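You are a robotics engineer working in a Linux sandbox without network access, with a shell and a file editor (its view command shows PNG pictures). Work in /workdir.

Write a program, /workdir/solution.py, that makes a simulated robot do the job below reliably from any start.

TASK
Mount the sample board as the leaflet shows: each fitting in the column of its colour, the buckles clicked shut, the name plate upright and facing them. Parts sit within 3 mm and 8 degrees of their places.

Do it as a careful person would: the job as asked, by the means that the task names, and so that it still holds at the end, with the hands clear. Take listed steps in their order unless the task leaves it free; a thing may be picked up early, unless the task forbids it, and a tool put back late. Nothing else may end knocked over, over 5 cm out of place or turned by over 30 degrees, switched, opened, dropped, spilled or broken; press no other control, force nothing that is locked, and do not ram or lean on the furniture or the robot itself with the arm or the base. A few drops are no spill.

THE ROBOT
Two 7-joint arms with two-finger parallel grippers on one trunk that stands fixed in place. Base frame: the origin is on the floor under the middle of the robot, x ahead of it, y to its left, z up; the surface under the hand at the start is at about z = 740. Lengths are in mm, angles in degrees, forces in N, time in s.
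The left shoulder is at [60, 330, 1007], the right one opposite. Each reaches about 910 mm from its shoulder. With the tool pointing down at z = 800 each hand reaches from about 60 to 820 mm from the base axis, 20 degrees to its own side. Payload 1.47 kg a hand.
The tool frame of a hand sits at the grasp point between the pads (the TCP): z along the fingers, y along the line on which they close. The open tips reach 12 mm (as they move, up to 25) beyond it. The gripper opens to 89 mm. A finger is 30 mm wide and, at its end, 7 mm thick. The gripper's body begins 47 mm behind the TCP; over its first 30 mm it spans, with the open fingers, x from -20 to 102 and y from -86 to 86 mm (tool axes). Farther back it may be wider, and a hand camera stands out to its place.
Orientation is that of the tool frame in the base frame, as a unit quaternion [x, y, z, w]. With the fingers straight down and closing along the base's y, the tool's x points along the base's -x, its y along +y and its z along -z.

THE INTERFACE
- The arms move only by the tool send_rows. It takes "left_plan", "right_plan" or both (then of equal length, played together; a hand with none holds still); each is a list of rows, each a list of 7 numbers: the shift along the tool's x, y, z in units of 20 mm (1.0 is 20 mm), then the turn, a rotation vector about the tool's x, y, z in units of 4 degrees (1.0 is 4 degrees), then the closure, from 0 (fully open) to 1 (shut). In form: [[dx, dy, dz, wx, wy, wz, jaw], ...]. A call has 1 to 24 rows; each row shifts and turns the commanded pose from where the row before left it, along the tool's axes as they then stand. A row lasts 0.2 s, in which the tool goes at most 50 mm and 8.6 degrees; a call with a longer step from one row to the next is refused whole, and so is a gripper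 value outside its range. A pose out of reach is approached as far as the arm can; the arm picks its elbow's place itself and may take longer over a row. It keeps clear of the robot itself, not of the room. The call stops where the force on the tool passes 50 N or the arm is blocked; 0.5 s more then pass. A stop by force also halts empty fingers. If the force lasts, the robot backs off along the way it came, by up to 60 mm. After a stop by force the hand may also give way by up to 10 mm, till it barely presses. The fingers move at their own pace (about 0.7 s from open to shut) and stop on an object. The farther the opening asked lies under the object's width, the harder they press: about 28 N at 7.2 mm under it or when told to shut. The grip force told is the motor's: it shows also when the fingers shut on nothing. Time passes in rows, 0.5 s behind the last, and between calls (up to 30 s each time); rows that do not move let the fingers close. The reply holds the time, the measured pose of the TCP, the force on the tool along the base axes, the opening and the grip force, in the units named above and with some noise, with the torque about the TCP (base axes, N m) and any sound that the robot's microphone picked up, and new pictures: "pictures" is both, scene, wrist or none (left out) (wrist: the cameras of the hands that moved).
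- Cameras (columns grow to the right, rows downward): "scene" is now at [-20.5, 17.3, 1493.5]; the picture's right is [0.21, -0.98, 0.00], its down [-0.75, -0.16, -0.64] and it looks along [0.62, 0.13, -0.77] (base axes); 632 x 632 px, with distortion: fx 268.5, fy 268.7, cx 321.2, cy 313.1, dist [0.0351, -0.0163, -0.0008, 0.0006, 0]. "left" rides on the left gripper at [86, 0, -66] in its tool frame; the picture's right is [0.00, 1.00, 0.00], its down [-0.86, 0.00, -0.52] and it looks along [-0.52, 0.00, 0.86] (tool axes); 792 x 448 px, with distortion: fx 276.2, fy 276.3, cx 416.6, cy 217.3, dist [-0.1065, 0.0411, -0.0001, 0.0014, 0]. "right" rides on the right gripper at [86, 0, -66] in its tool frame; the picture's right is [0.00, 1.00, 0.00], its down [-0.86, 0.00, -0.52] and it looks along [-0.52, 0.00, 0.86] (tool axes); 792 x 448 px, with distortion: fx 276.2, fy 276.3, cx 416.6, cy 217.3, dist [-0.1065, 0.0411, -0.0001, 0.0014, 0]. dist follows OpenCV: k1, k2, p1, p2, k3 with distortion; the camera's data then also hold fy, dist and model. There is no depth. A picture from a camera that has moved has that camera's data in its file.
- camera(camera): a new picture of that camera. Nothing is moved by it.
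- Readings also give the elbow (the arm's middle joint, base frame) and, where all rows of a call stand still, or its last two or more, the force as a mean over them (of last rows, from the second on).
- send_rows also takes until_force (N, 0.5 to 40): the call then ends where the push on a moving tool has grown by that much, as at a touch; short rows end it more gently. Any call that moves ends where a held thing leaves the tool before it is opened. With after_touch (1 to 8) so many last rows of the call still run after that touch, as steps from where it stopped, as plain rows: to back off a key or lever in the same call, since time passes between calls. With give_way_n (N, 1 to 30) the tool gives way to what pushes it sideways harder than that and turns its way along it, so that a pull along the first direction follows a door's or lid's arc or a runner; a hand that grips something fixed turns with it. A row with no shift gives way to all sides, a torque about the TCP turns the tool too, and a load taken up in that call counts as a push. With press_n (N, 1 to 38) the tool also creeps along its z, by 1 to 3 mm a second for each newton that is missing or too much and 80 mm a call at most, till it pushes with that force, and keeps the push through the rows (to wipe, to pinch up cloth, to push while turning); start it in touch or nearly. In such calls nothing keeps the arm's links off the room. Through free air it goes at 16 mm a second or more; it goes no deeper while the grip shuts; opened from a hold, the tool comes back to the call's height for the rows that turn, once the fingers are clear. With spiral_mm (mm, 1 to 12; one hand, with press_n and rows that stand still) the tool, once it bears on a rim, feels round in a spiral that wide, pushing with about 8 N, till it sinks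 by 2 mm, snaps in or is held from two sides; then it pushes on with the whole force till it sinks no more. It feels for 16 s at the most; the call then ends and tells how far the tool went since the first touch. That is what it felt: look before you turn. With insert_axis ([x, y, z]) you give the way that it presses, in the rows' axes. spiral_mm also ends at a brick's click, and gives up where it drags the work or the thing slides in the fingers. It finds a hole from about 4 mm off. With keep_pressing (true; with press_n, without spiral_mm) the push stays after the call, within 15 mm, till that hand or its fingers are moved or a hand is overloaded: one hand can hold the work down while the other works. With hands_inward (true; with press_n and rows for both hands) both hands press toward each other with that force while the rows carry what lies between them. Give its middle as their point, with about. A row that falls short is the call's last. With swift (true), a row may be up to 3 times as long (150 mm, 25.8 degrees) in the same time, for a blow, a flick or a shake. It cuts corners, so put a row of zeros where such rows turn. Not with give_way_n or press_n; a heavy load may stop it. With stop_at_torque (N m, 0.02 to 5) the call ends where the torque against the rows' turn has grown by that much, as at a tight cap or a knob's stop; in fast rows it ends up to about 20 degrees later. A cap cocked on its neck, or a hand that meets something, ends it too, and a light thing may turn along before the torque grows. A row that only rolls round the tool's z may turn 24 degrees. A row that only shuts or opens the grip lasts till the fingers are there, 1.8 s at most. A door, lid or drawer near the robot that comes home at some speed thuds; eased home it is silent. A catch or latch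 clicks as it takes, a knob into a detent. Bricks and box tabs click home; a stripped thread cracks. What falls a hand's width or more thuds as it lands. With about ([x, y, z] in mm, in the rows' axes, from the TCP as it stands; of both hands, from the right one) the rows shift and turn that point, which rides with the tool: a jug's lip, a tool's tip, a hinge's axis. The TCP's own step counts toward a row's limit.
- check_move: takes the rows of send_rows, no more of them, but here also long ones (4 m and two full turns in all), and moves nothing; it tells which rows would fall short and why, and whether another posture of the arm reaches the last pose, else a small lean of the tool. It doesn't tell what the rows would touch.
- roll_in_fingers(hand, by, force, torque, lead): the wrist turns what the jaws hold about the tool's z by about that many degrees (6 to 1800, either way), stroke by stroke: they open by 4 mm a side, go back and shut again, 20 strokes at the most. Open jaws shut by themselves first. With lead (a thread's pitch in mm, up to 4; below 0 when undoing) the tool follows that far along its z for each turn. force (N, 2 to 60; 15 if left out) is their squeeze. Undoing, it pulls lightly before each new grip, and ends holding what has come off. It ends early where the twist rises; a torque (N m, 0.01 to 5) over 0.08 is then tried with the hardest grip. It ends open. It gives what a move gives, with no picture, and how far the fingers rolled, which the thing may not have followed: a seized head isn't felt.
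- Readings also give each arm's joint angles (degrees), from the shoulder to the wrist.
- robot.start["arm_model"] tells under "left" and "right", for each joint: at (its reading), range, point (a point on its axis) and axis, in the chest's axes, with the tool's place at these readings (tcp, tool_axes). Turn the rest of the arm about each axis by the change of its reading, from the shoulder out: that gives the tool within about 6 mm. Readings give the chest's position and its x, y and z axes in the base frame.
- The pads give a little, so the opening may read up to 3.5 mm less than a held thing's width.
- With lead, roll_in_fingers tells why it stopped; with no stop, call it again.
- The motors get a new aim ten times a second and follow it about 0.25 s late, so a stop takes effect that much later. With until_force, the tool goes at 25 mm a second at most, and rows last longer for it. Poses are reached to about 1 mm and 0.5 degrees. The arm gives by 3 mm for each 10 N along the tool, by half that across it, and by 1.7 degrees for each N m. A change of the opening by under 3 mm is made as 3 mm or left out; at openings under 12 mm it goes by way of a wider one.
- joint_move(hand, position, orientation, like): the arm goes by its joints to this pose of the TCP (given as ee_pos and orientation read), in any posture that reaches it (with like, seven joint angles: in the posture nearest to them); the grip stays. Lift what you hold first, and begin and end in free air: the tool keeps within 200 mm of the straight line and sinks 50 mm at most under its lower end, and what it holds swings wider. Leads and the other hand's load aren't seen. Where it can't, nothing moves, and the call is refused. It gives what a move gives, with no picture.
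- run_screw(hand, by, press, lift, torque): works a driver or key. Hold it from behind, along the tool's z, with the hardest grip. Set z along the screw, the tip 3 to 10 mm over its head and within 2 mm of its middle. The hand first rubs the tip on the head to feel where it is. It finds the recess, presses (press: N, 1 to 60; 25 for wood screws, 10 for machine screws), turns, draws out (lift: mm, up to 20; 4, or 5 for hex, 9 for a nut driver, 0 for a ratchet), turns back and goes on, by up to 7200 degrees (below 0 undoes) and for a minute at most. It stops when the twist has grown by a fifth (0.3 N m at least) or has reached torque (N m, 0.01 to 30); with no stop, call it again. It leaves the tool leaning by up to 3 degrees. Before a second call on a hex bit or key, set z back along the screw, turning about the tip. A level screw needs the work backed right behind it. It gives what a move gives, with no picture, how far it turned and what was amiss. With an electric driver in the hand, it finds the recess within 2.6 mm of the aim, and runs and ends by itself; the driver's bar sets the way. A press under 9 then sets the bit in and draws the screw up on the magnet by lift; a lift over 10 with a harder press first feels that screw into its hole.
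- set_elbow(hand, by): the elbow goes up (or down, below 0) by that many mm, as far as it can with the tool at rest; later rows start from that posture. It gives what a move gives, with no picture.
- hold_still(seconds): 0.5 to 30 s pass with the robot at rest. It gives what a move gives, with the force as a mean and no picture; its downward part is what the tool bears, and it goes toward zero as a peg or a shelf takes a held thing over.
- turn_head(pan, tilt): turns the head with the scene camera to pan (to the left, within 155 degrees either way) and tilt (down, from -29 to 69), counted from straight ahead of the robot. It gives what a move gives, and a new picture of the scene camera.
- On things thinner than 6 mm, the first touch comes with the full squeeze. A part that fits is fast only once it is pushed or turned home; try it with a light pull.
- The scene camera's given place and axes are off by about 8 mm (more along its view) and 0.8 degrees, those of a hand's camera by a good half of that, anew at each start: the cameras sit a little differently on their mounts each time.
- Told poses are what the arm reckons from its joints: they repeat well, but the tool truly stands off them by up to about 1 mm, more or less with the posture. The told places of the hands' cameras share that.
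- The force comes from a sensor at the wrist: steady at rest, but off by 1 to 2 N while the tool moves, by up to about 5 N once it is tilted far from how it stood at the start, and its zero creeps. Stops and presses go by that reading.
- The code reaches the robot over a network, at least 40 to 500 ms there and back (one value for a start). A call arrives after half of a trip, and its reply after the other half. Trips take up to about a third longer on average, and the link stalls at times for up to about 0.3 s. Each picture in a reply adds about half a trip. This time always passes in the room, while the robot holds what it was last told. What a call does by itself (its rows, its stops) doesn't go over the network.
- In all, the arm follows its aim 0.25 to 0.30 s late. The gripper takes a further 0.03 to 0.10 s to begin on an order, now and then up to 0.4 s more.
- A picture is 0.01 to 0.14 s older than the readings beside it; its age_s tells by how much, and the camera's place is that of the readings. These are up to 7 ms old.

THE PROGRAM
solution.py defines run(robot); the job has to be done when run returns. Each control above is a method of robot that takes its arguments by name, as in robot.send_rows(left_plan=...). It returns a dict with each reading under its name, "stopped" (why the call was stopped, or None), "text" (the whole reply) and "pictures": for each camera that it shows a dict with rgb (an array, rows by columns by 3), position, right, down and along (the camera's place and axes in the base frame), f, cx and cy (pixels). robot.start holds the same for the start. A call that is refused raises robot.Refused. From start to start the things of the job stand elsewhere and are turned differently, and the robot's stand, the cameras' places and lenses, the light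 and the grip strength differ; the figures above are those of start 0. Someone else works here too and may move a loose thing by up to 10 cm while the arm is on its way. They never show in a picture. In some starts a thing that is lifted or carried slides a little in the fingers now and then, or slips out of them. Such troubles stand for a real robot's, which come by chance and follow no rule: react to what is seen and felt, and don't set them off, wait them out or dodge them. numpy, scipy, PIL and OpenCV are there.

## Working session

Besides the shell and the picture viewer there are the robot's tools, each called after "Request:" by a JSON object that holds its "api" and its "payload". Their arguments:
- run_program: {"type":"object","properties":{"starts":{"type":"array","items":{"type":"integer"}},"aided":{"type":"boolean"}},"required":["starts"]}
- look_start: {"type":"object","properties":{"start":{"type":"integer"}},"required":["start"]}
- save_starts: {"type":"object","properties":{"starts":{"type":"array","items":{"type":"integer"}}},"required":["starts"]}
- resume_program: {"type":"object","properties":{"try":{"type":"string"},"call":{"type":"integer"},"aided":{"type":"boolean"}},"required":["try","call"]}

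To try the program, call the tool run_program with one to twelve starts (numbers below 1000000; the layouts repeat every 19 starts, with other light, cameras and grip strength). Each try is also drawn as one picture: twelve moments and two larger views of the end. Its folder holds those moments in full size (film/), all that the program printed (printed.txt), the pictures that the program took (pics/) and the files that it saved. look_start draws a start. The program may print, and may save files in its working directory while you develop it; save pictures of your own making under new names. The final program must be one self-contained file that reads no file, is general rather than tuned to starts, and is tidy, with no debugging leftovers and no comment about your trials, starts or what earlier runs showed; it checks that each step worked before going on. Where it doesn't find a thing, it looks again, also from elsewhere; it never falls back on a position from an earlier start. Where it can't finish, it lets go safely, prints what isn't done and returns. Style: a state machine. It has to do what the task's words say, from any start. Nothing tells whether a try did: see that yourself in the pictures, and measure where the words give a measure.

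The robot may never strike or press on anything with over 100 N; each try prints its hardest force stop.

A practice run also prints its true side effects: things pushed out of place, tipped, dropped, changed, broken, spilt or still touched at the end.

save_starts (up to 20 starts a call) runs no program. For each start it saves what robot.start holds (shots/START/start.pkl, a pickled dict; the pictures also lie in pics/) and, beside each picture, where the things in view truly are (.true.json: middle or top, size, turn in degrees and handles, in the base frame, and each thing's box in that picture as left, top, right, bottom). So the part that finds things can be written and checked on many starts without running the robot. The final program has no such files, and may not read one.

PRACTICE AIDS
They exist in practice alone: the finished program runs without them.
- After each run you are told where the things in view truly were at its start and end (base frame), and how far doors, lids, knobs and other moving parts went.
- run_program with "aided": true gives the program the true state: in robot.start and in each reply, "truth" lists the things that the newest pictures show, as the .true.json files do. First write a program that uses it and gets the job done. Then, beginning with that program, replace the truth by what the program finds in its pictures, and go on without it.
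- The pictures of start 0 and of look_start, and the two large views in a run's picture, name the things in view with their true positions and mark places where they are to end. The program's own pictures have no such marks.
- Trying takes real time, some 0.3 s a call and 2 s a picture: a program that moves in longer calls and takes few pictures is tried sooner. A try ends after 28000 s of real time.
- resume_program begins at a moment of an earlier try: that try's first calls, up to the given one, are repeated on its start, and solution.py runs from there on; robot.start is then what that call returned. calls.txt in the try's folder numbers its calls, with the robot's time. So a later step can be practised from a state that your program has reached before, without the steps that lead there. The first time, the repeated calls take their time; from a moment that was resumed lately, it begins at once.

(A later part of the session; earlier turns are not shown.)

```bash
cd /workdir && cat src/g_job.py
```

```text
# ---------------------------------------------------------------- the job

PECKS = [(0, 0), (1.1, 0), (-1.1, 0), (0, 1.1), (0, -1.1), (1.1, 1.1), (-1.1, 1.1), (-1.1, -1.1), (1.1, -1.1),
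         (2.3, 0), (-2.3, 0), (0, 2.3), (0, -2.3)]
BUCKLE_LENGTH, BUCKLE_MIDDLE = 71.0, 8.5  # closed, and in the plug's frame
MOST_ATTEMPTS, MOST_VAIN_SEARCHES, MOST_INSPECTIONS, MOST_FAULTS = 24, 3, 3, 5


class Job:
    """The state machine. Each state is a method that returns the next one."""

    def __init__(self, robot):
        self.robot = robot
        readings = dict(robot.start)
        self.hands = [Hand(robot, name, readings) for name in ('left', 'right')]
        self.world = World()
        self.planner = Planner(self.world, self.hands)
        self.first_views = [hand.view_of(hand.first_picture) for hand in self.hands]
        self.table_views = []
        self.part = self.move = self.held = self.sighted = None
        self.attempts = self.vain_searches = self.inspections = 0
        self.shunned = {}

    def run(self):
        state, faults = self.clear_arms, 0
        while state and faults <= MOST_FAULTS:
            try:
                state = state()
            except (self.robot.Refused, ArithmeticError, ValueError, cv2.error) as error:
                print(f'The step {state.__name__} failed: {error}')
                faults += 1
                state = self.regroup if self.part and faults < MOST_FAULTS else self.finish
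        missing = [part.name for part in self.world.parts if not part.mounted]
        print('Not mounted: ' + ', '.join(missing) if missing else 'The board is mounted.')

    # -- shared steps

    def travel(self, hand, goal):
        """Takes a hand to goal with the other one out of the way; true if it got there."""
        for other in self.hands:
            if other is not hand:
                self.park(other)
        return self.cross(hand, goal)

    def cross(self, hand, goal):
        """Takes a hand up, across and down to goal; true if it got there."""
        height = self.world.carry_height()
        if hand.load is not None:
            hanging = max(-(hand.load @ pose[2, :3]).min() for pose in (hand.aim, goal))
            height = self.world.carry_height(hanging)
        if not self.rise(hand, height):
            return False
        over = hand.within_reach(raised(goal, max(0, height - goal[2, 3])))
        if not all(hand.swing(pose) for pose in self.planner.route(hand, over)):
            return False
        return norm(difference(goal, over)) < 0.5 or hand.go(goal)

    def rise(self, hand, height):
        way = height - hand.aim[2, 3]
        return way < 1 or hand.go(raised(hand.aim, min(way, 25)), hand.within_reach(raised(hand.aim, way)))

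    def park(self, hand):
        if not hand.parked:
            hand.parked = self.cross(hand, hand.resting_pose())

    def nearest_hand(self, point):
        return min(self.hands, key=lambda hand: norm((hand.shoulder - point)[:2]) + 60 * hand.parked)

    def look_at(self, hand, point, height, windings):
        """A view of a point from above, or None if the hand can't get one."""
        pose = self.planner.viewpoint(hand, point, height, windings)
        return None if pose is None else self.look_from(hand, pose)

    def look_from(self, hand, pose):
        """A view from a pose with the fingers wide open, or None if the hand can't get there."""
        if not self.travel(hand, pose):
            return None
        if hand.jaw > 0:
            hand.set_opening(JAW_SPAN)
        return hand.look()

    def holding(self):
        return self.move.grip.fits(self.move.hand.opening)

    def let_go(self, pose):
        """Opens the fingers a little and lifts them off the part, which stays at pose."""
        hand = self.move.hand
        hand.set_opening(self.move.grip.width + 7 + 2 * (self.part.kind == 'buckle prong'))
        self.world.held = hand.load = None
        self.part.locate(pose, 1.0)
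        self.part.facing = min(self.part.facing, BARELY_KNOWN)
        hand.go(raised(hand.aim, 25))

    # -- setting up

    def clear_arms(self):
        """Takes both arms aside, with the elbows set upright first so that they don't swing wide."""
        for hand in sorted(self.hands, key=lambda hand: -hand.side * hand.aim[1, 3]):
            hand.swing(hand.tool)
            hand.parked = hand.swing(hand.resting_pose())
        return self.find_board

    def find_board(self):
        top = TABLE_Z + BOARD_THICKNESS
        scene = self.robot.start['pictures']['scene']
        views = self.first_views + [View(scene, told_pose(scene))]
        for pan in (0, 25, -25, None):
            found = [spot_board(view, top, (520, 0), 330, range(-45, 46, 5)) for view in views]
            board, score = max(found, key=lambda entry: entry[1])
            if score > 0.55:
                self.world.board = board
                return self.calibrate
            if pan is not None:
                scene = self.robot.turn_head(pan=pan, tilt=55)['pictures']['scene']
                views = [View(scene, told_pose(scene))]
        print('The board was not found.')
        return self.finish

    def touch_board(self, hand):
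        """Feels the height of the board's plain field with the finger tips."""
        spot = apply(self.world.board, (-72, 48 * hand.side, 0))
        self.travel(hand, hand.downward((*spot[:2], CARRY_Z), 30))
        hand.set_opening(22)
        if hand.feel((0, 0, -110), 4, 5):
            hand.go(raised(hand.aim, 5))
            if hand.feel((0, 0, -10), 3, 1):
                hand.correct((0, 0, spot[2] + tip_depth(hand.opening) - hand.tool[2, 3]))

    def calibrate(self):
        """Finds each camera's true mount from views of the board all round."""
        world, views = self.world, self.table_views
        for hand, first in zip(self.hands, self.first_views):
            self.touch_board(hand)
            own, sightings = [], []
            for winding, x, y, height in ((15, -30, 40, 900), (95, -40, -40, 930), (175, -20, 0, 880),
                                          (255, -40, 50, 930), (335, 10, -40, 890)):
                view = self.look_at(hand, apply(world.board, (x, y, 0)), height, [winding])
                if view is None:
                    continue
                board, share = first_fit(view, world.board)
                own.append(view)
                if share > 0.5:
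                    sightings.append((view.tool, inv(view.pose) @ board))
            if len(sightings) < 3:
                return self.finish
            hand.camera, board = solve_camera(sightings, hand.camera, world.board)
            if hand is self.hands[0]:
                world.board = board
            shift = world.board[:3, 3] - board[:3, 3]
            hand.correct(shift)
            first.tool = raised(first.tool, hand.offset[2])
            for view in own + [first]:
                view.tool = shifted(view.tool, shift)
                view.pose = view.tool @ hand.camera
                world.map_table(view)
                views.append(view)
            world.find_leaflet(views)
            world.find_clutter()
        for view in views:
            world.observe(view)
        return self.survey

    def unseen_points(self, focus):
        """The middles of those patches of the table that no view has shown sharply, nearest first."""
        world = self.world
        wanted = world.table_top() & ~world.sharp
        wanted &= np.min([norm(CELLS - hand.shoulder * (1, 1, 0) - (0, 0, TABLE_Z), axis=-1)
                          for hand in self.hands], 0) < 860
        if world.leaflet is not None:
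            local = apply(inv(world.leaflet), CELLS)
            wanted &= (local[..., 0] < 0) | (np.abs(local[..., 1]) > LEAFLET_HALF_WIDTH + 20)
        share = cv2.blur(wanted.astype(np.float32), (21, 21))
        points = CELLS[::8, ::8][share[::8, ::8] > 0.45]
        return points[np.argsort(norm(points - focus, axis=1))]

    def sweep(self, focus, windings, side=0):
        """Gives views of the table, outward from focus, till all of it or of one side is seen."""
        for _ in range(30):
            points = self.unseen_points(focus)
            if not np.any(side * points[:, 1] >= 0):
                break
            view = self.look_at(self.nearest_hand(points[0]), points[0], 950, windings)
            self.world.sharp |= norm(CELLS - points[0], axis=-1) < 90
            if view is not None:
                self.world.map_table(view)
                yield view

    def survey(self):
        for hand in self.hands[::-1]:
            for view in self.sweep(np.array([500, 900 * hand.side, TABLE_Z]), (15, 335, 60), hand.side):
                self.table_views.append(view)
                self.world.observe(view)
                self.world.find_clutter()
        self.world.find_leaflet(self.table_views)
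        self.world.find_clutter()
        return self.choose

    # -- finding one part

    def choose(self):
        """Takes up the leaflet's next part and decides what it needs."""
        world = self.world
        part = next((part for part in world.parts if not part.mounted), None)
        if part is None:
            return self.inspect
        if part is not self.part:
            self.part, self.shunned = part, {}
            self.attempts = self.vain_searches = 0
            for other in world.parts:
                other.trust *= 0.8
        self.attempts += 1
        if self.attempts > MOST_ATTEMPTS or self.vain_searches >= MOST_VAIN_SEARCHES:
            return self.finish
        if part.pose is None:
            return self.search
        if not (part.front_known or world.askew(part)):
            return self.find_front
        if part.kind == 'buckle prong' and world.in_place(part, 2.0) and not part.clicked:
            return self.click
        part.mounted = world.in_place(part)
        return self.choose if part.mounted else self.approach

    def find_front(self):
        """Looks at the plate or a lock from the side, for its lettering or its cross hole."""
        part = self.part
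        for hand, pose in self.planner.side_views(part, (-1, 1)):
            view = None if part.pose is None or part.front_known else self.look_from(hand, pose)
            if view is not None:
                self.world.revisit(view, part)
        if part.pose is None or part.front_known or self.attempts < 3:
            return self.choose
        return self.approach

    def examine(self, point):
        """Looks at a place from several sides for the part in any posture; true if it is there."""
        part, world = self.part, self.world
        views = [self.look_from(hand, pose) for hand, pose in self.planner.views_around(point)]
        views = [view for view in views if view is not None]
        if norm(world.target(part)[:2, 3] - point[:2]) < 30 and world.sits(views, part):
            return True
        spots, tried = [spot for view in views for spot in world.strays(view, part)], []
        for spot in sorted(spots, key=lambda spot: norm(spot - point)):
            near = [view for view in views if resolution(view, spot) > 0.85 and view.shows(around(spot))]
            if len(near) >= min(2, len(views)) and all(norm(spot - other) > 20 for other in tried):
                tried.append(spot)
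                score, pose = world.pin_down(near, part, spot)
                if score > 0.8 - 0.15 * self.vain_searches:
                    world.accept(near, part, pose)
                    return True
        return False

    def search(self):
        """Looks for the part where it was last, then all over the table."""
        part, world = self.part, self.world
        if part.last_seen is not None and self.examine(part.last_seen):
            return self.choose
        focus, tried = world.board[:3, 3] if part.last_seen is None else part.last_seen, []
        world.sharp[:] = False
        for view in self.sweep(focus, (15 + 130 * self.vain_searches, 15)):
            for spot in sorted(world.strays(view, part), key=lambda spot: norm(spot - focus)):
                if all(norm(spot - other) > 30 for other in tried):
                    tried.append(spot)
                    if self.examine(spot):
                        return self.choose
        self.vain_searches += 1
        return self.choose

    # -- moving one part

    def approach(self):
        """Comes over the part and looks at it once more."""
        part, world = self.part, self.world
        for _ in range(4):
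            move = self.move = self.planner.plan(part, self.shunned)
            if move is None:
                return self.drag
            hand = move.hand
            tool = part.pose @ move.grip.pose
            over = raised(tool, max(0, world.carry_height() - tool[2, 3]))
            if not self.travel(hand, hand.within_reach(over)):
                return self.shun()
            if world.askew(part):
                return self.grasp
            hand.set_opening(max(move.opening, 60))
            world.revisit(hand.look(), part)
            if part.pose is None:
                return self.choose
            miss = difference(part.pose @ move.grip.pose, tool)
            picked = self.planner.pick(hand, part, part.pose, move.grip, world.obstacles(part))
            if picked and norm(miss[:3]) < 8 and abs(miss[5]) < 12:
                move.opening = picked[1]
                return self.grasp
        return self.choose

    def drag(self):
        """Draws a part that lies too tight for any grip into the open, under the shut finger tips."""
        part, way = self.part, self.planner.dragging(self.part)
        self.attempts += 2
        if way is not None:
            hand, tool, shift = way
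            note('drag', hand.name, tool, shift)
            hand.set_opening(0)
            if self.travel(hand, raised(tool, 20)):
                if hand.feel((0, 0, -26), 3, 1.2):
                    note('touch', difference(hand.tool, tool), hand.force)
                    hand.go(raised(hand.aim, -1.2))
                    note('press', difference(hand.tool, tool), hand.force)
                    hand.feel(shift, 6, 2)
                    note('dragged', difference(hand.tool, tool), hand.force)
                    part.last_seen = part.last_seen + shift
                hand.go(raised(hand.aim, 25))
        part.lose()
        return self.choose

    def shun(self):
        """Makes the grip that failed dearer. A tumbled part may have rolled."""
        key = (self.move.hand, self.move.grip.key)
        self.shunned[key] = self.shunned.get(key, 0) + 6
        if self.world.askew(self.part):
            self.part.lose()
        return self.choose

    def grasp(self):
        part, move, hand = self.part, self.move, self.move.hand
        tool = part.pose @ move.grip.pose
        above = hand.within_reach(raised(tool, max(25, part.top - tool[2, 3] + 38)))
        hand.jaw = 1 - move.opening / JAW_SPAN
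        if not hand.go(above):
            return self.shun()
        if hand.feel(tool[:3, 3] - hand.aim[:3, 3], 5, 3) and hand.tool[2, 3] > tool[2, 3] + 1.5:
            hand.go(above)
            return self.shun()
        hand.set_opening(0)
        if not self.holding():
            hand.set_opening(move.opening)
            hand.go(above)
            return self.shun()
        self.held = move.grip.settled(inv(hand.tool) @ part.pose)
        note('grasped', hand.opening, move.grip.width, difference(hand.tool @ self.held, part.pose), difference(hand.tool, tool), hand.force)
        hand.load = apply(self.held, part.shape.points)
        x, y, _ = apply(inv(self.world.target(part)), part.pose[:3, 3])
        if part.kind == 'buckle prong' and -SLIDE_IN < x < 3 and abs(y) < 4 and not self.world.askew(part):
            hand.feel(self.world.board[:3, 0] * (-SLIDE_IN - x), 6, 2)
        self.world.held, part.pose, self.shunned = part, None, {}
        return self.carry

    def dropped(self):
        hand = self.move.hand
        print(f'The {self.part.name} slipped out of the fingers.')
        self.world.held = hand.load = None
        self.part.lose()
        self.part.last_seen = np.array([*hand.tool[:2, 3], self.world.level(hand.tool[:3, 3]) + 8])
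        return self.choose

    def carry(self):
        """Brings the part just over its goal, and looks whether the board is still there."""
        part, move, hand, world = self.part, self.move, self.move.hand, self.world
        goal = move.goal @ frame(-SLIDE_IN * (move.mounts and part.kind == 'buckle prong'))
        tool = raised(goal, HOLDER_HEIGHT[part.kind] * move.mounts + 6) @ inv(self.held)
        over = hand.within_reach(raised(tool, 20))
        arrived = self.travel(hand, over) or (self.holding() and self.travel(hand, over))
        if arrived and self.holding():
            hand.feel(tool[:3, 3] - hand.aim[:3, 3], 5, 4)
        if not self.holding():
            return self.dropped
        if not arrived:
            return self.put_aside if move.mounts else self.regroup
        if not move.mounts:
            return self.set_down
        view, before = hand.look(), world.board
        self.sighted = world.sight_board(view, view.cover([apply(hand.tool, hand.load)], 6))
        if self.sighted is None:
            self.sighted = world.board
        move.goal = world.board @ inv(before) @ move.goal
        if norm(difference(world.board, before)) > 5:
            return self.carry
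        return self.slide_in if part.kind == 'buckle prong' else self.seat

    def set_down(self):
        """Leaves the part on a free spot."""
        part, move, hand = self.part, self.move, self.move.hand
        hand.feel((0, 0, -14), 3, 1.2)
        pose = hand.tool @ self.held
        self.let_go(raised(pose, move.goal[2, 3] - pose[2, 3]))
        if move.grip in part.grips:
            part.locate(frame(*part.pose[:3, 3], heading(part.pose)), 1.0)
        else:
            part.lose()
        return self.choose

    def put_aside(self):
        """Takes a part that won't go in to a free spot, to be gripped anew."""
        move = self.move
        move.goal = self.planner.landing(move.hand, self.part, move.grip, np.eye(4), move.hand.aim, 0)
        move.mounts = False
        return self.regroup if move.goal is None else self.carry

    def regroup(self):
        """Leaves what is held on whatever is under it, and starts over with that part."""
        if self.world.held:
            hand = self.move.hand
            hand.aim = hand.tool
            hand.feel((0, 0, TABLE_Z - hand.tool[2, 3]), 4, 3)
            self.let_go(hand.tool @ self.held)
        if not self.part.mounted:
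            self.part.lose()
        return self.choose

    # -- mounting one part

    def seat(self):
        """Lowers the part over its holder, trying a little to each side where it meets the rim."""
        part, move, hand = self.part, self.move, self.move.hand
        rim = HOLDER_HEIGHT[part.kind]
        for aside in PECKS:
            tool = self.sighted @ inv(self.world.board) @ move.goal @ inv(self.held) @ frame(*aside)
            hand.go(raised(tool, rim + 3.5))
            hand.feel((0, 0, -rim - 5.5), 3, 1.2)
            note('seated', aside, difference(hand.tool, tool), hand.force, hand.opening)
            if not self.holding():
                return self.dropped
            if hand.tool[2, 3] - tool[2, 3] < min(rim - 2.2, 5):
                self.let_go(self.world.target(part))
                return self.verify
            hand.go(raised(tool, rim + 3.5))
        return self.put_aside

    def slide_in(self):
        """Slides the plug along the board into its housing, as far as it goes freely."""
        part, hand = self.part, self.move.hand
        forward = self.sighted[:3, 0]
        for aside in (0, 1.5, -1.5):
            home = self.sighted @ part.place @ frame(0, aside) @ inv(self.held)
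            start = shifted(home, -SLIDE_IN * forward)
            hand.go(raised(start, 4))
            hand.feel((0, 0, -6), 2.5, 1.2)
            note('down', difference(hand.tool, start), hand.force)
            hand.go(raised(start, hand.tool[2, 3] - start[2, 3] + 0.7))
            hand.feel(forward * (SLIDE_IN - 2), 3, 2)
            short = (home[:3, 3] - hand.tool[:3, 3]) @ forward
            note('slid', aside, short, difference(hand.tool, home), hand.force)
            if not self.holding():
                return self.dropped
            if short < 5:
                self.let_go(self.world.target(part) @ frame(-short))
                return self.click
            hand.feel(forward * (short - SLIDE_IN), 4, 2)
        return self.put_aside

    def click(self):
        """Squeezes the buckle end to end, which leaves the loose board where it is."""
        part, world = self.part, self.world
        tools = [world.target(part) @ frame(BUCKLE_MIDDLE, 0, 2 + tip_depth(BUCKLE_LENGTH), yaw) @ DOWN
                 for yaw in (90, 270)]
        hand, tool = min(itertools.product(self.hands, tools),
                         key=lambda way: 2000 * (not way[0].reaches(way[1])) + 400 * way[0].parked
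                         + abs(way[0].winding(way[1]) - way[0].winding(way[0].aim)))
        self.move.hand = hand
        if self.travel(hand, raised(tool, 25)):
            hand.set_opening(BUCKLE_LENGTH + 12)
            if not hand.feel((0, 0, -25), 4, 3) or hand.tool[2, 3] < tool[2, 3] + 2:
                for _ in range(3):
                    hand.heard = ''
                    hand.set_opening(0)
                    part.clicked = 'snap' in hand.heard or -2.5 < hand.opening - BUCKLE_LENGTH < 0.45
                    note('squeezed', hand.opening, hand.readings[hand.name + '_grip_force'], hand.heard)
                    hand.set_opening(BUCKLE_LENGTH + 10)
                    if part.clicked:
                        break
            hand.go(raised(hand.aim, 25))
        if not part.clicked:
            part.lose()
            return self.choose
        part.locate(world.target(part), 1.0)
        return self.verify

    def confirm(self, views, part, slack):
        """Takes a part as mounted if the views show it in its place. A lock that has only turned
        in its socket stays known; any other part that is not in its place counts as lost."""
        world = self.world
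        there = [world.track(view, part) for view in views if view.shows(part.outline)]
        if there:
            part.mounted = any(there) and world.in_place(part, slack)
            note('confirm', part.name, there, np.array(world.misplacement(part)), part.facing)
            turned = part.kind == 'barrel lock' and any(there) and world.misplacement(part)[0] < 2.5
            if not (part.mounted or turned):
                part.lose()
        return bool(there)

    def verify(self):
        """Looks whether the part sits in its place; at the plate and the locks also from the front."""
        part, hand, world = self.part, self.move.hand, self.world
        hand.go(hand.within_reach(raised(hand.aim, 20)))
        views = [hand.look()]
        if part.kind in SOCKETED:
            views += [self.look_from(*way) for way in self.planner.side_views(part, (-1,))]
        views = [world.lined_up(view) for view in views if view is not None]
        if part.clicked:
            part.mounted = True
            self.confirm(views, world.housing_of(part), 1.0)
        elif not self.confirm(views, part, 1.0):
            part.lose()
        return self.choose

    def inspect(self):
        """Looks over the whole board once more."""
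        world = self.world
        self.inspections += 1
        if self.inspections > MOST_INSPECTIONS:
            return self.finish
        for side in (-1, 1):
            point = apply(world.board, (-10, 50 * side, 0))
            view = self.look_at(self.nearest_hand(point), point, 890, (175, 95, 255, 15))
            if view is not None:
                views = [world.lined_up(view)]
                for part in world.parts:
                    if part.mounted and not part.clicked and side * part.place[1, 3] >= 0:
                        self.confirm(views, part, 1.3)
        return self.finish if all(part.mounted for part in world.parts) else self.choose

    def finish(self):
        """Lets go of what is held and takes both hands away."""
        if self.world.held:
            self.regroup()
        for hand in self.hands:
            self.park(hand)


def run(robot):
    Job(robot).run()
```

```bash
cd /workdir && ls runs/050_start725 | head -20 && ls runs/050_start725/pics | tail -8 && cat dev/wedge.py && cat dev/inject2.py && cat dev/lg.py
```

```text
calls.txt
film
film.png
log.pkl
log.txt
pics
printed.txt
solution.py
569_right.json
569_right.png
573_right.json
573_right.png
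575_right.json
575_right.png
580_right.json
580_right.png
"""offline: how often is there no plan for a part resting against the leaflet / board?"""
import sys,glob,pickle,time,numpy as np
sys.path.insert(0,'/workdir')
src=''.join(open(f).read() for f in sorted(glob.glob('/workdir/src/*.py')))
exec(src)
import builtins; P=builtins.print
def job(run,idx=None):
    L=pickle.load(open(run+'/log.pkl','rb')); keys=sorted(L['snaps']); 
    class R:
        Refused=Exception
    r=R(); S=L['snaps'][keys[0]]
    rd=L['calls'][1][2]
    r.start=dict(rd,**S['start'],pictures={n:dict(position=(0,0,0),right=(1,0,0),down=(0,1,0),along=(0,0,1),rgb=np.zeros((448,792,3),'u1'),f=276.2,cx=416.6,cy=217.3,dist=[-0.1065,0.0411,0,0,0]) for n in ('left','right')})
    return Job(r),L['snaps']
def resting(part,rng):
    k=part.kind
    if k in ROUND:
        t=frame(pitch=90 if k=='barrel lock' else END_PITCH) if rng.uniform()<0.85 else frame()
    elif k=='name plate': t=frame(pitch=rng.choice([90,-90]))
    else: t=frame()
    return t
END_PITCH=100
def main(where,seed,n):
    rng=np.random.default_rng(seed); res={}
    runs=sorted(glob.glob('/workdir/runs/046_start*'))
    for run in runs:
        J,snaps=job(run); w=J.world
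        for it in range(n):
            keys=sorted(snaps); S=snaps[keys[rng.integers(len(keys))]]; restore(J,S)
            part=next((p for p in w.parts if not p.mounted),None)
            if part is None or w.leaflet is None: continue
            yaw=rng.uniform(0,360)
            if rng.uniform()<0.5: yaw=90*rng.integers(4)+rng.normal(0,4)
            pose=frame(yaw=yaw)@resting(part,rng); pts=apply(pose,part.shape.points); pose=raised(pose,-pts[:,2].min()); pts=apply(pose,part.shape.points)
            gap=rng.uniform(0,4)*(rng.uniform()<.5)
            if where=='leaflet':
                x=-(pts[:,0]-LEAFLET_LEAN*np.maximum(pts[:,2],LEAFLET_EDGE_Z)).max()-gap
                pose=w.leaflet@shifted(pose,(x,rng.uniform(-190,190),0))
            else:
                side=rng.integers(4); h=BOARD_HALF[side%2]; o=BOARD_HALF[1-side%2]
                pose=raised(w.board,-BOARD_THICKNESS)@frame(yaw=90*side)@shifted(pose,(h-pts[:,0].min()+gap,rng.uniform(-o,o),0))
            others=np.vstack([p.outline for p in w.parts if p is not part and p.pose is not None])
            mid=apply(pose,part.shape.middle)
            if norm(others[:,:2]-mid[:2],axis=1).min()<norm(part.shape.high-part.shape.middle) or w.on_board(mid): continue
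            part.locate(pose,2.0); part.facing=1
            t0=time.process_time(); m=J.planner.plan(part,{})
            if m is None:
                t1=time.process_time(); d=J.planner.dragging(part)
                if d:
                    mv=0.5 if part.kind in ROUND and w.askew(part) else 1
                    part.locate(shifted(part.pose,mv*d[2]),2.0); m=J.planner.plan(part,{})
                    P('   drag',run[-3:],part.name,mid.round(),d[0].name,'lean',norm(split_turn(d[1])[1]).round(),d[2].round(),'then',m is not None,'%.1fs'%(time.process_time()-t1))
            res.setdefault(part.kind,[]).append(m is not None)
            if m is None or '-v' in sys.argv: P(run[-3:],part.name,'at',mid.round(),'yaw %.0f'%yaw,'askew' if w.askew(part) else '','gap %.1f'%gap,'NONE' if m is None else (type(m).__name__,m.mounts,round(m.cost,1),m.grip.pitch),'%.1fs'%(time.process_time()-t0),flush=True)
    for k,v in res.items(): P(k,sum(v),'/',len(v))
if __name__=='__main__': main(sys.argv[1],int(sys.argv[2]),int(sys.argv[3]))
_carry = Job.carry
_rng = None
def carry(J):
    global _rng
    w = J.world
    if _rng is None: _rng = np.random.default_rng(int(abs(w.board[0,3]*1000 + w.board[1,3]*777)))
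    i = w.parts.index(J.part)
    if i not in DROPS or not J.move.mounts: return _carry(J)
    DROPS.remove(i); hand = J.move.hand
    for it in range(400):
        if it < 300 and _rng.uniform() < 0.98 and i % 3 != 0:
            d = w.leaflet[:3,0]; v = _rng.uniform(6, 16)
            end = apply(w.leaflet, (-_rng.uniform(14, 40), _rng.uniform(-190, 190), _rng.uniform(45, 65)))
        else:
            side = _rng.integers(4); d = -(w.board @ frame(yaw=90*side))[:3,0]; v = _rng.uniform(2, 8)
            end = apply(w.board @ frame(yaw=90*side), (BOARD_HALF[side%2] + _rng.uniform(0, 14), _rng.uniform(-120, 120), _rng.uniform(55, 70)))
        pose = hand.downward(end, _rng.uniform(20, 330)); at = shifted(pose, -d*v*3.5)
        op = J.move.grip.width + 14
        if all(hand.reaches(p) and hand.reaches(raised(p, 60)) and clearance(p, op, np.vstack([w.tall, w.obstacles(J.part)]), hand.load) > 5 for p in (at, shifted(pose, d*v*0.5))): break
    else: return _carry(J)
    J.travel(hand, at)
    rows = [(at[:3,:3].T @ d * v/20).tolist() + [0,0,0, 1.0 if n < 1 else 1 - op/JAW_SPAN] for n in range(4)]
    hand.take(hand.robot.send_rows(**{hand.name+'_plan': rows})); hand.aim = hand.tool; hand.jaw = 1 - op/JAW_SPAN
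    hand.follow([hand.aim]*3); print('INJECTED', J.part.name, hand.tool[:3,3], v, 'leaflet' if d[0] > .5 and end[0] > w.board[0,3] else 'board')
    return J.dropped
Job.carry = carry
DROPS = list(range(0, 19))
import sys,glob,json,pickle,time
exec(''.join(open(f).read() for f in sorted(glob.glob('/workdir/src/[a-g]_*.py'))))
np.set_printoptions(precision=2,suppress=True,linewidth=200)
def note(*a): print(*[np.round(to_twist(x),1) if isinstance(x,np.ndarray) and x.shape==(4,4) else round(float(x),3) if isinstance(x,(float,np.floating)) else x for x in a])
def rundir(n):
    n=str(n); r,_,s=n.partition('.')
    return glob.glob(f'/workdir/runs/{int(r):03d}_start'+(s or '*'))[0]
def loadlog(n):
    L=pickle.load(open(rundir(n)+'/log.pkl','rb'))
    fs=[f[:-4] for f in glob.glob(rundir(n)+'/pics/*.png') if '/000_' not in f and 'scene' not in f]
    fs.sort(key=lambda f:int(f.split('/')[-1].split('_')[0]))
    for e,f in zip(L['views'],fs[max(0,len(fs)-len(L['views'])):]): e['file']=f
    return L
def getview(e):
    b=e['file']
    p=json.load(open(b+'.json')); p['rgb']=cv2.imread(b+'.png')[...,::-1]
    return View(p,e['pose'] if 'pose' in e else e['told']@e['mount'],e['tool'],e['opening'])
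W0=World(); PART={p.name:p for p in W0.parts}
def truth(e,name):
    t=[t for t in e['truth'] or [] if t['name']==name]
    return (t[0]['centre'],t[0].get('yaw'),t[0].get('tilt')) if t else None
def overlay(v,things,c,half=60,z=3,label=''):
    c=np.clip(np.array(c).astype(int),half,v.size-half); box=np.r_[c-half,c+half]
    big=cv2.resize(crop(v.rgb,box),None,fx=z,fy=z,interpolation=cv2.INTER_CUBIC)
    v2=View.__new__(View); v2.__dict__.update(v.__dict__); v2.focal=v.focal*z; v2.centre=(v.centre+.5)*z-.5
    for (S,P),col in zip(things,[(0,255,255),(255,0,0),(0,255,0),(255,255,0)]):
        s=paint(v2,S,P,box*z,1)[...,:3]@np.float32([1,.6,.3]); e=cv2.Laplacian(s,cv2.CV_32F)<-0.2
        big[e]=big[e]*0.45+np.array(col)*0.55
    big=np.ascontiguousarray(np.clip(big,0,255).astype(np.uint8)); cv2.putText(big,label,(2,12),0,0.45,(255,255,0),1)
    return big
def sheet(tiles,cols=4,out='v/a.png'):
    tiles=list(tiles)
    while len(tiles)%cols: tiles.append(tiles[0]*0)
    cv2.imwrite('/workdir/'+out,np.vstack([np.hstack(tiles[i:i+cols]) for i in range(0,len(tiles),cols)])[...,::-1])
```

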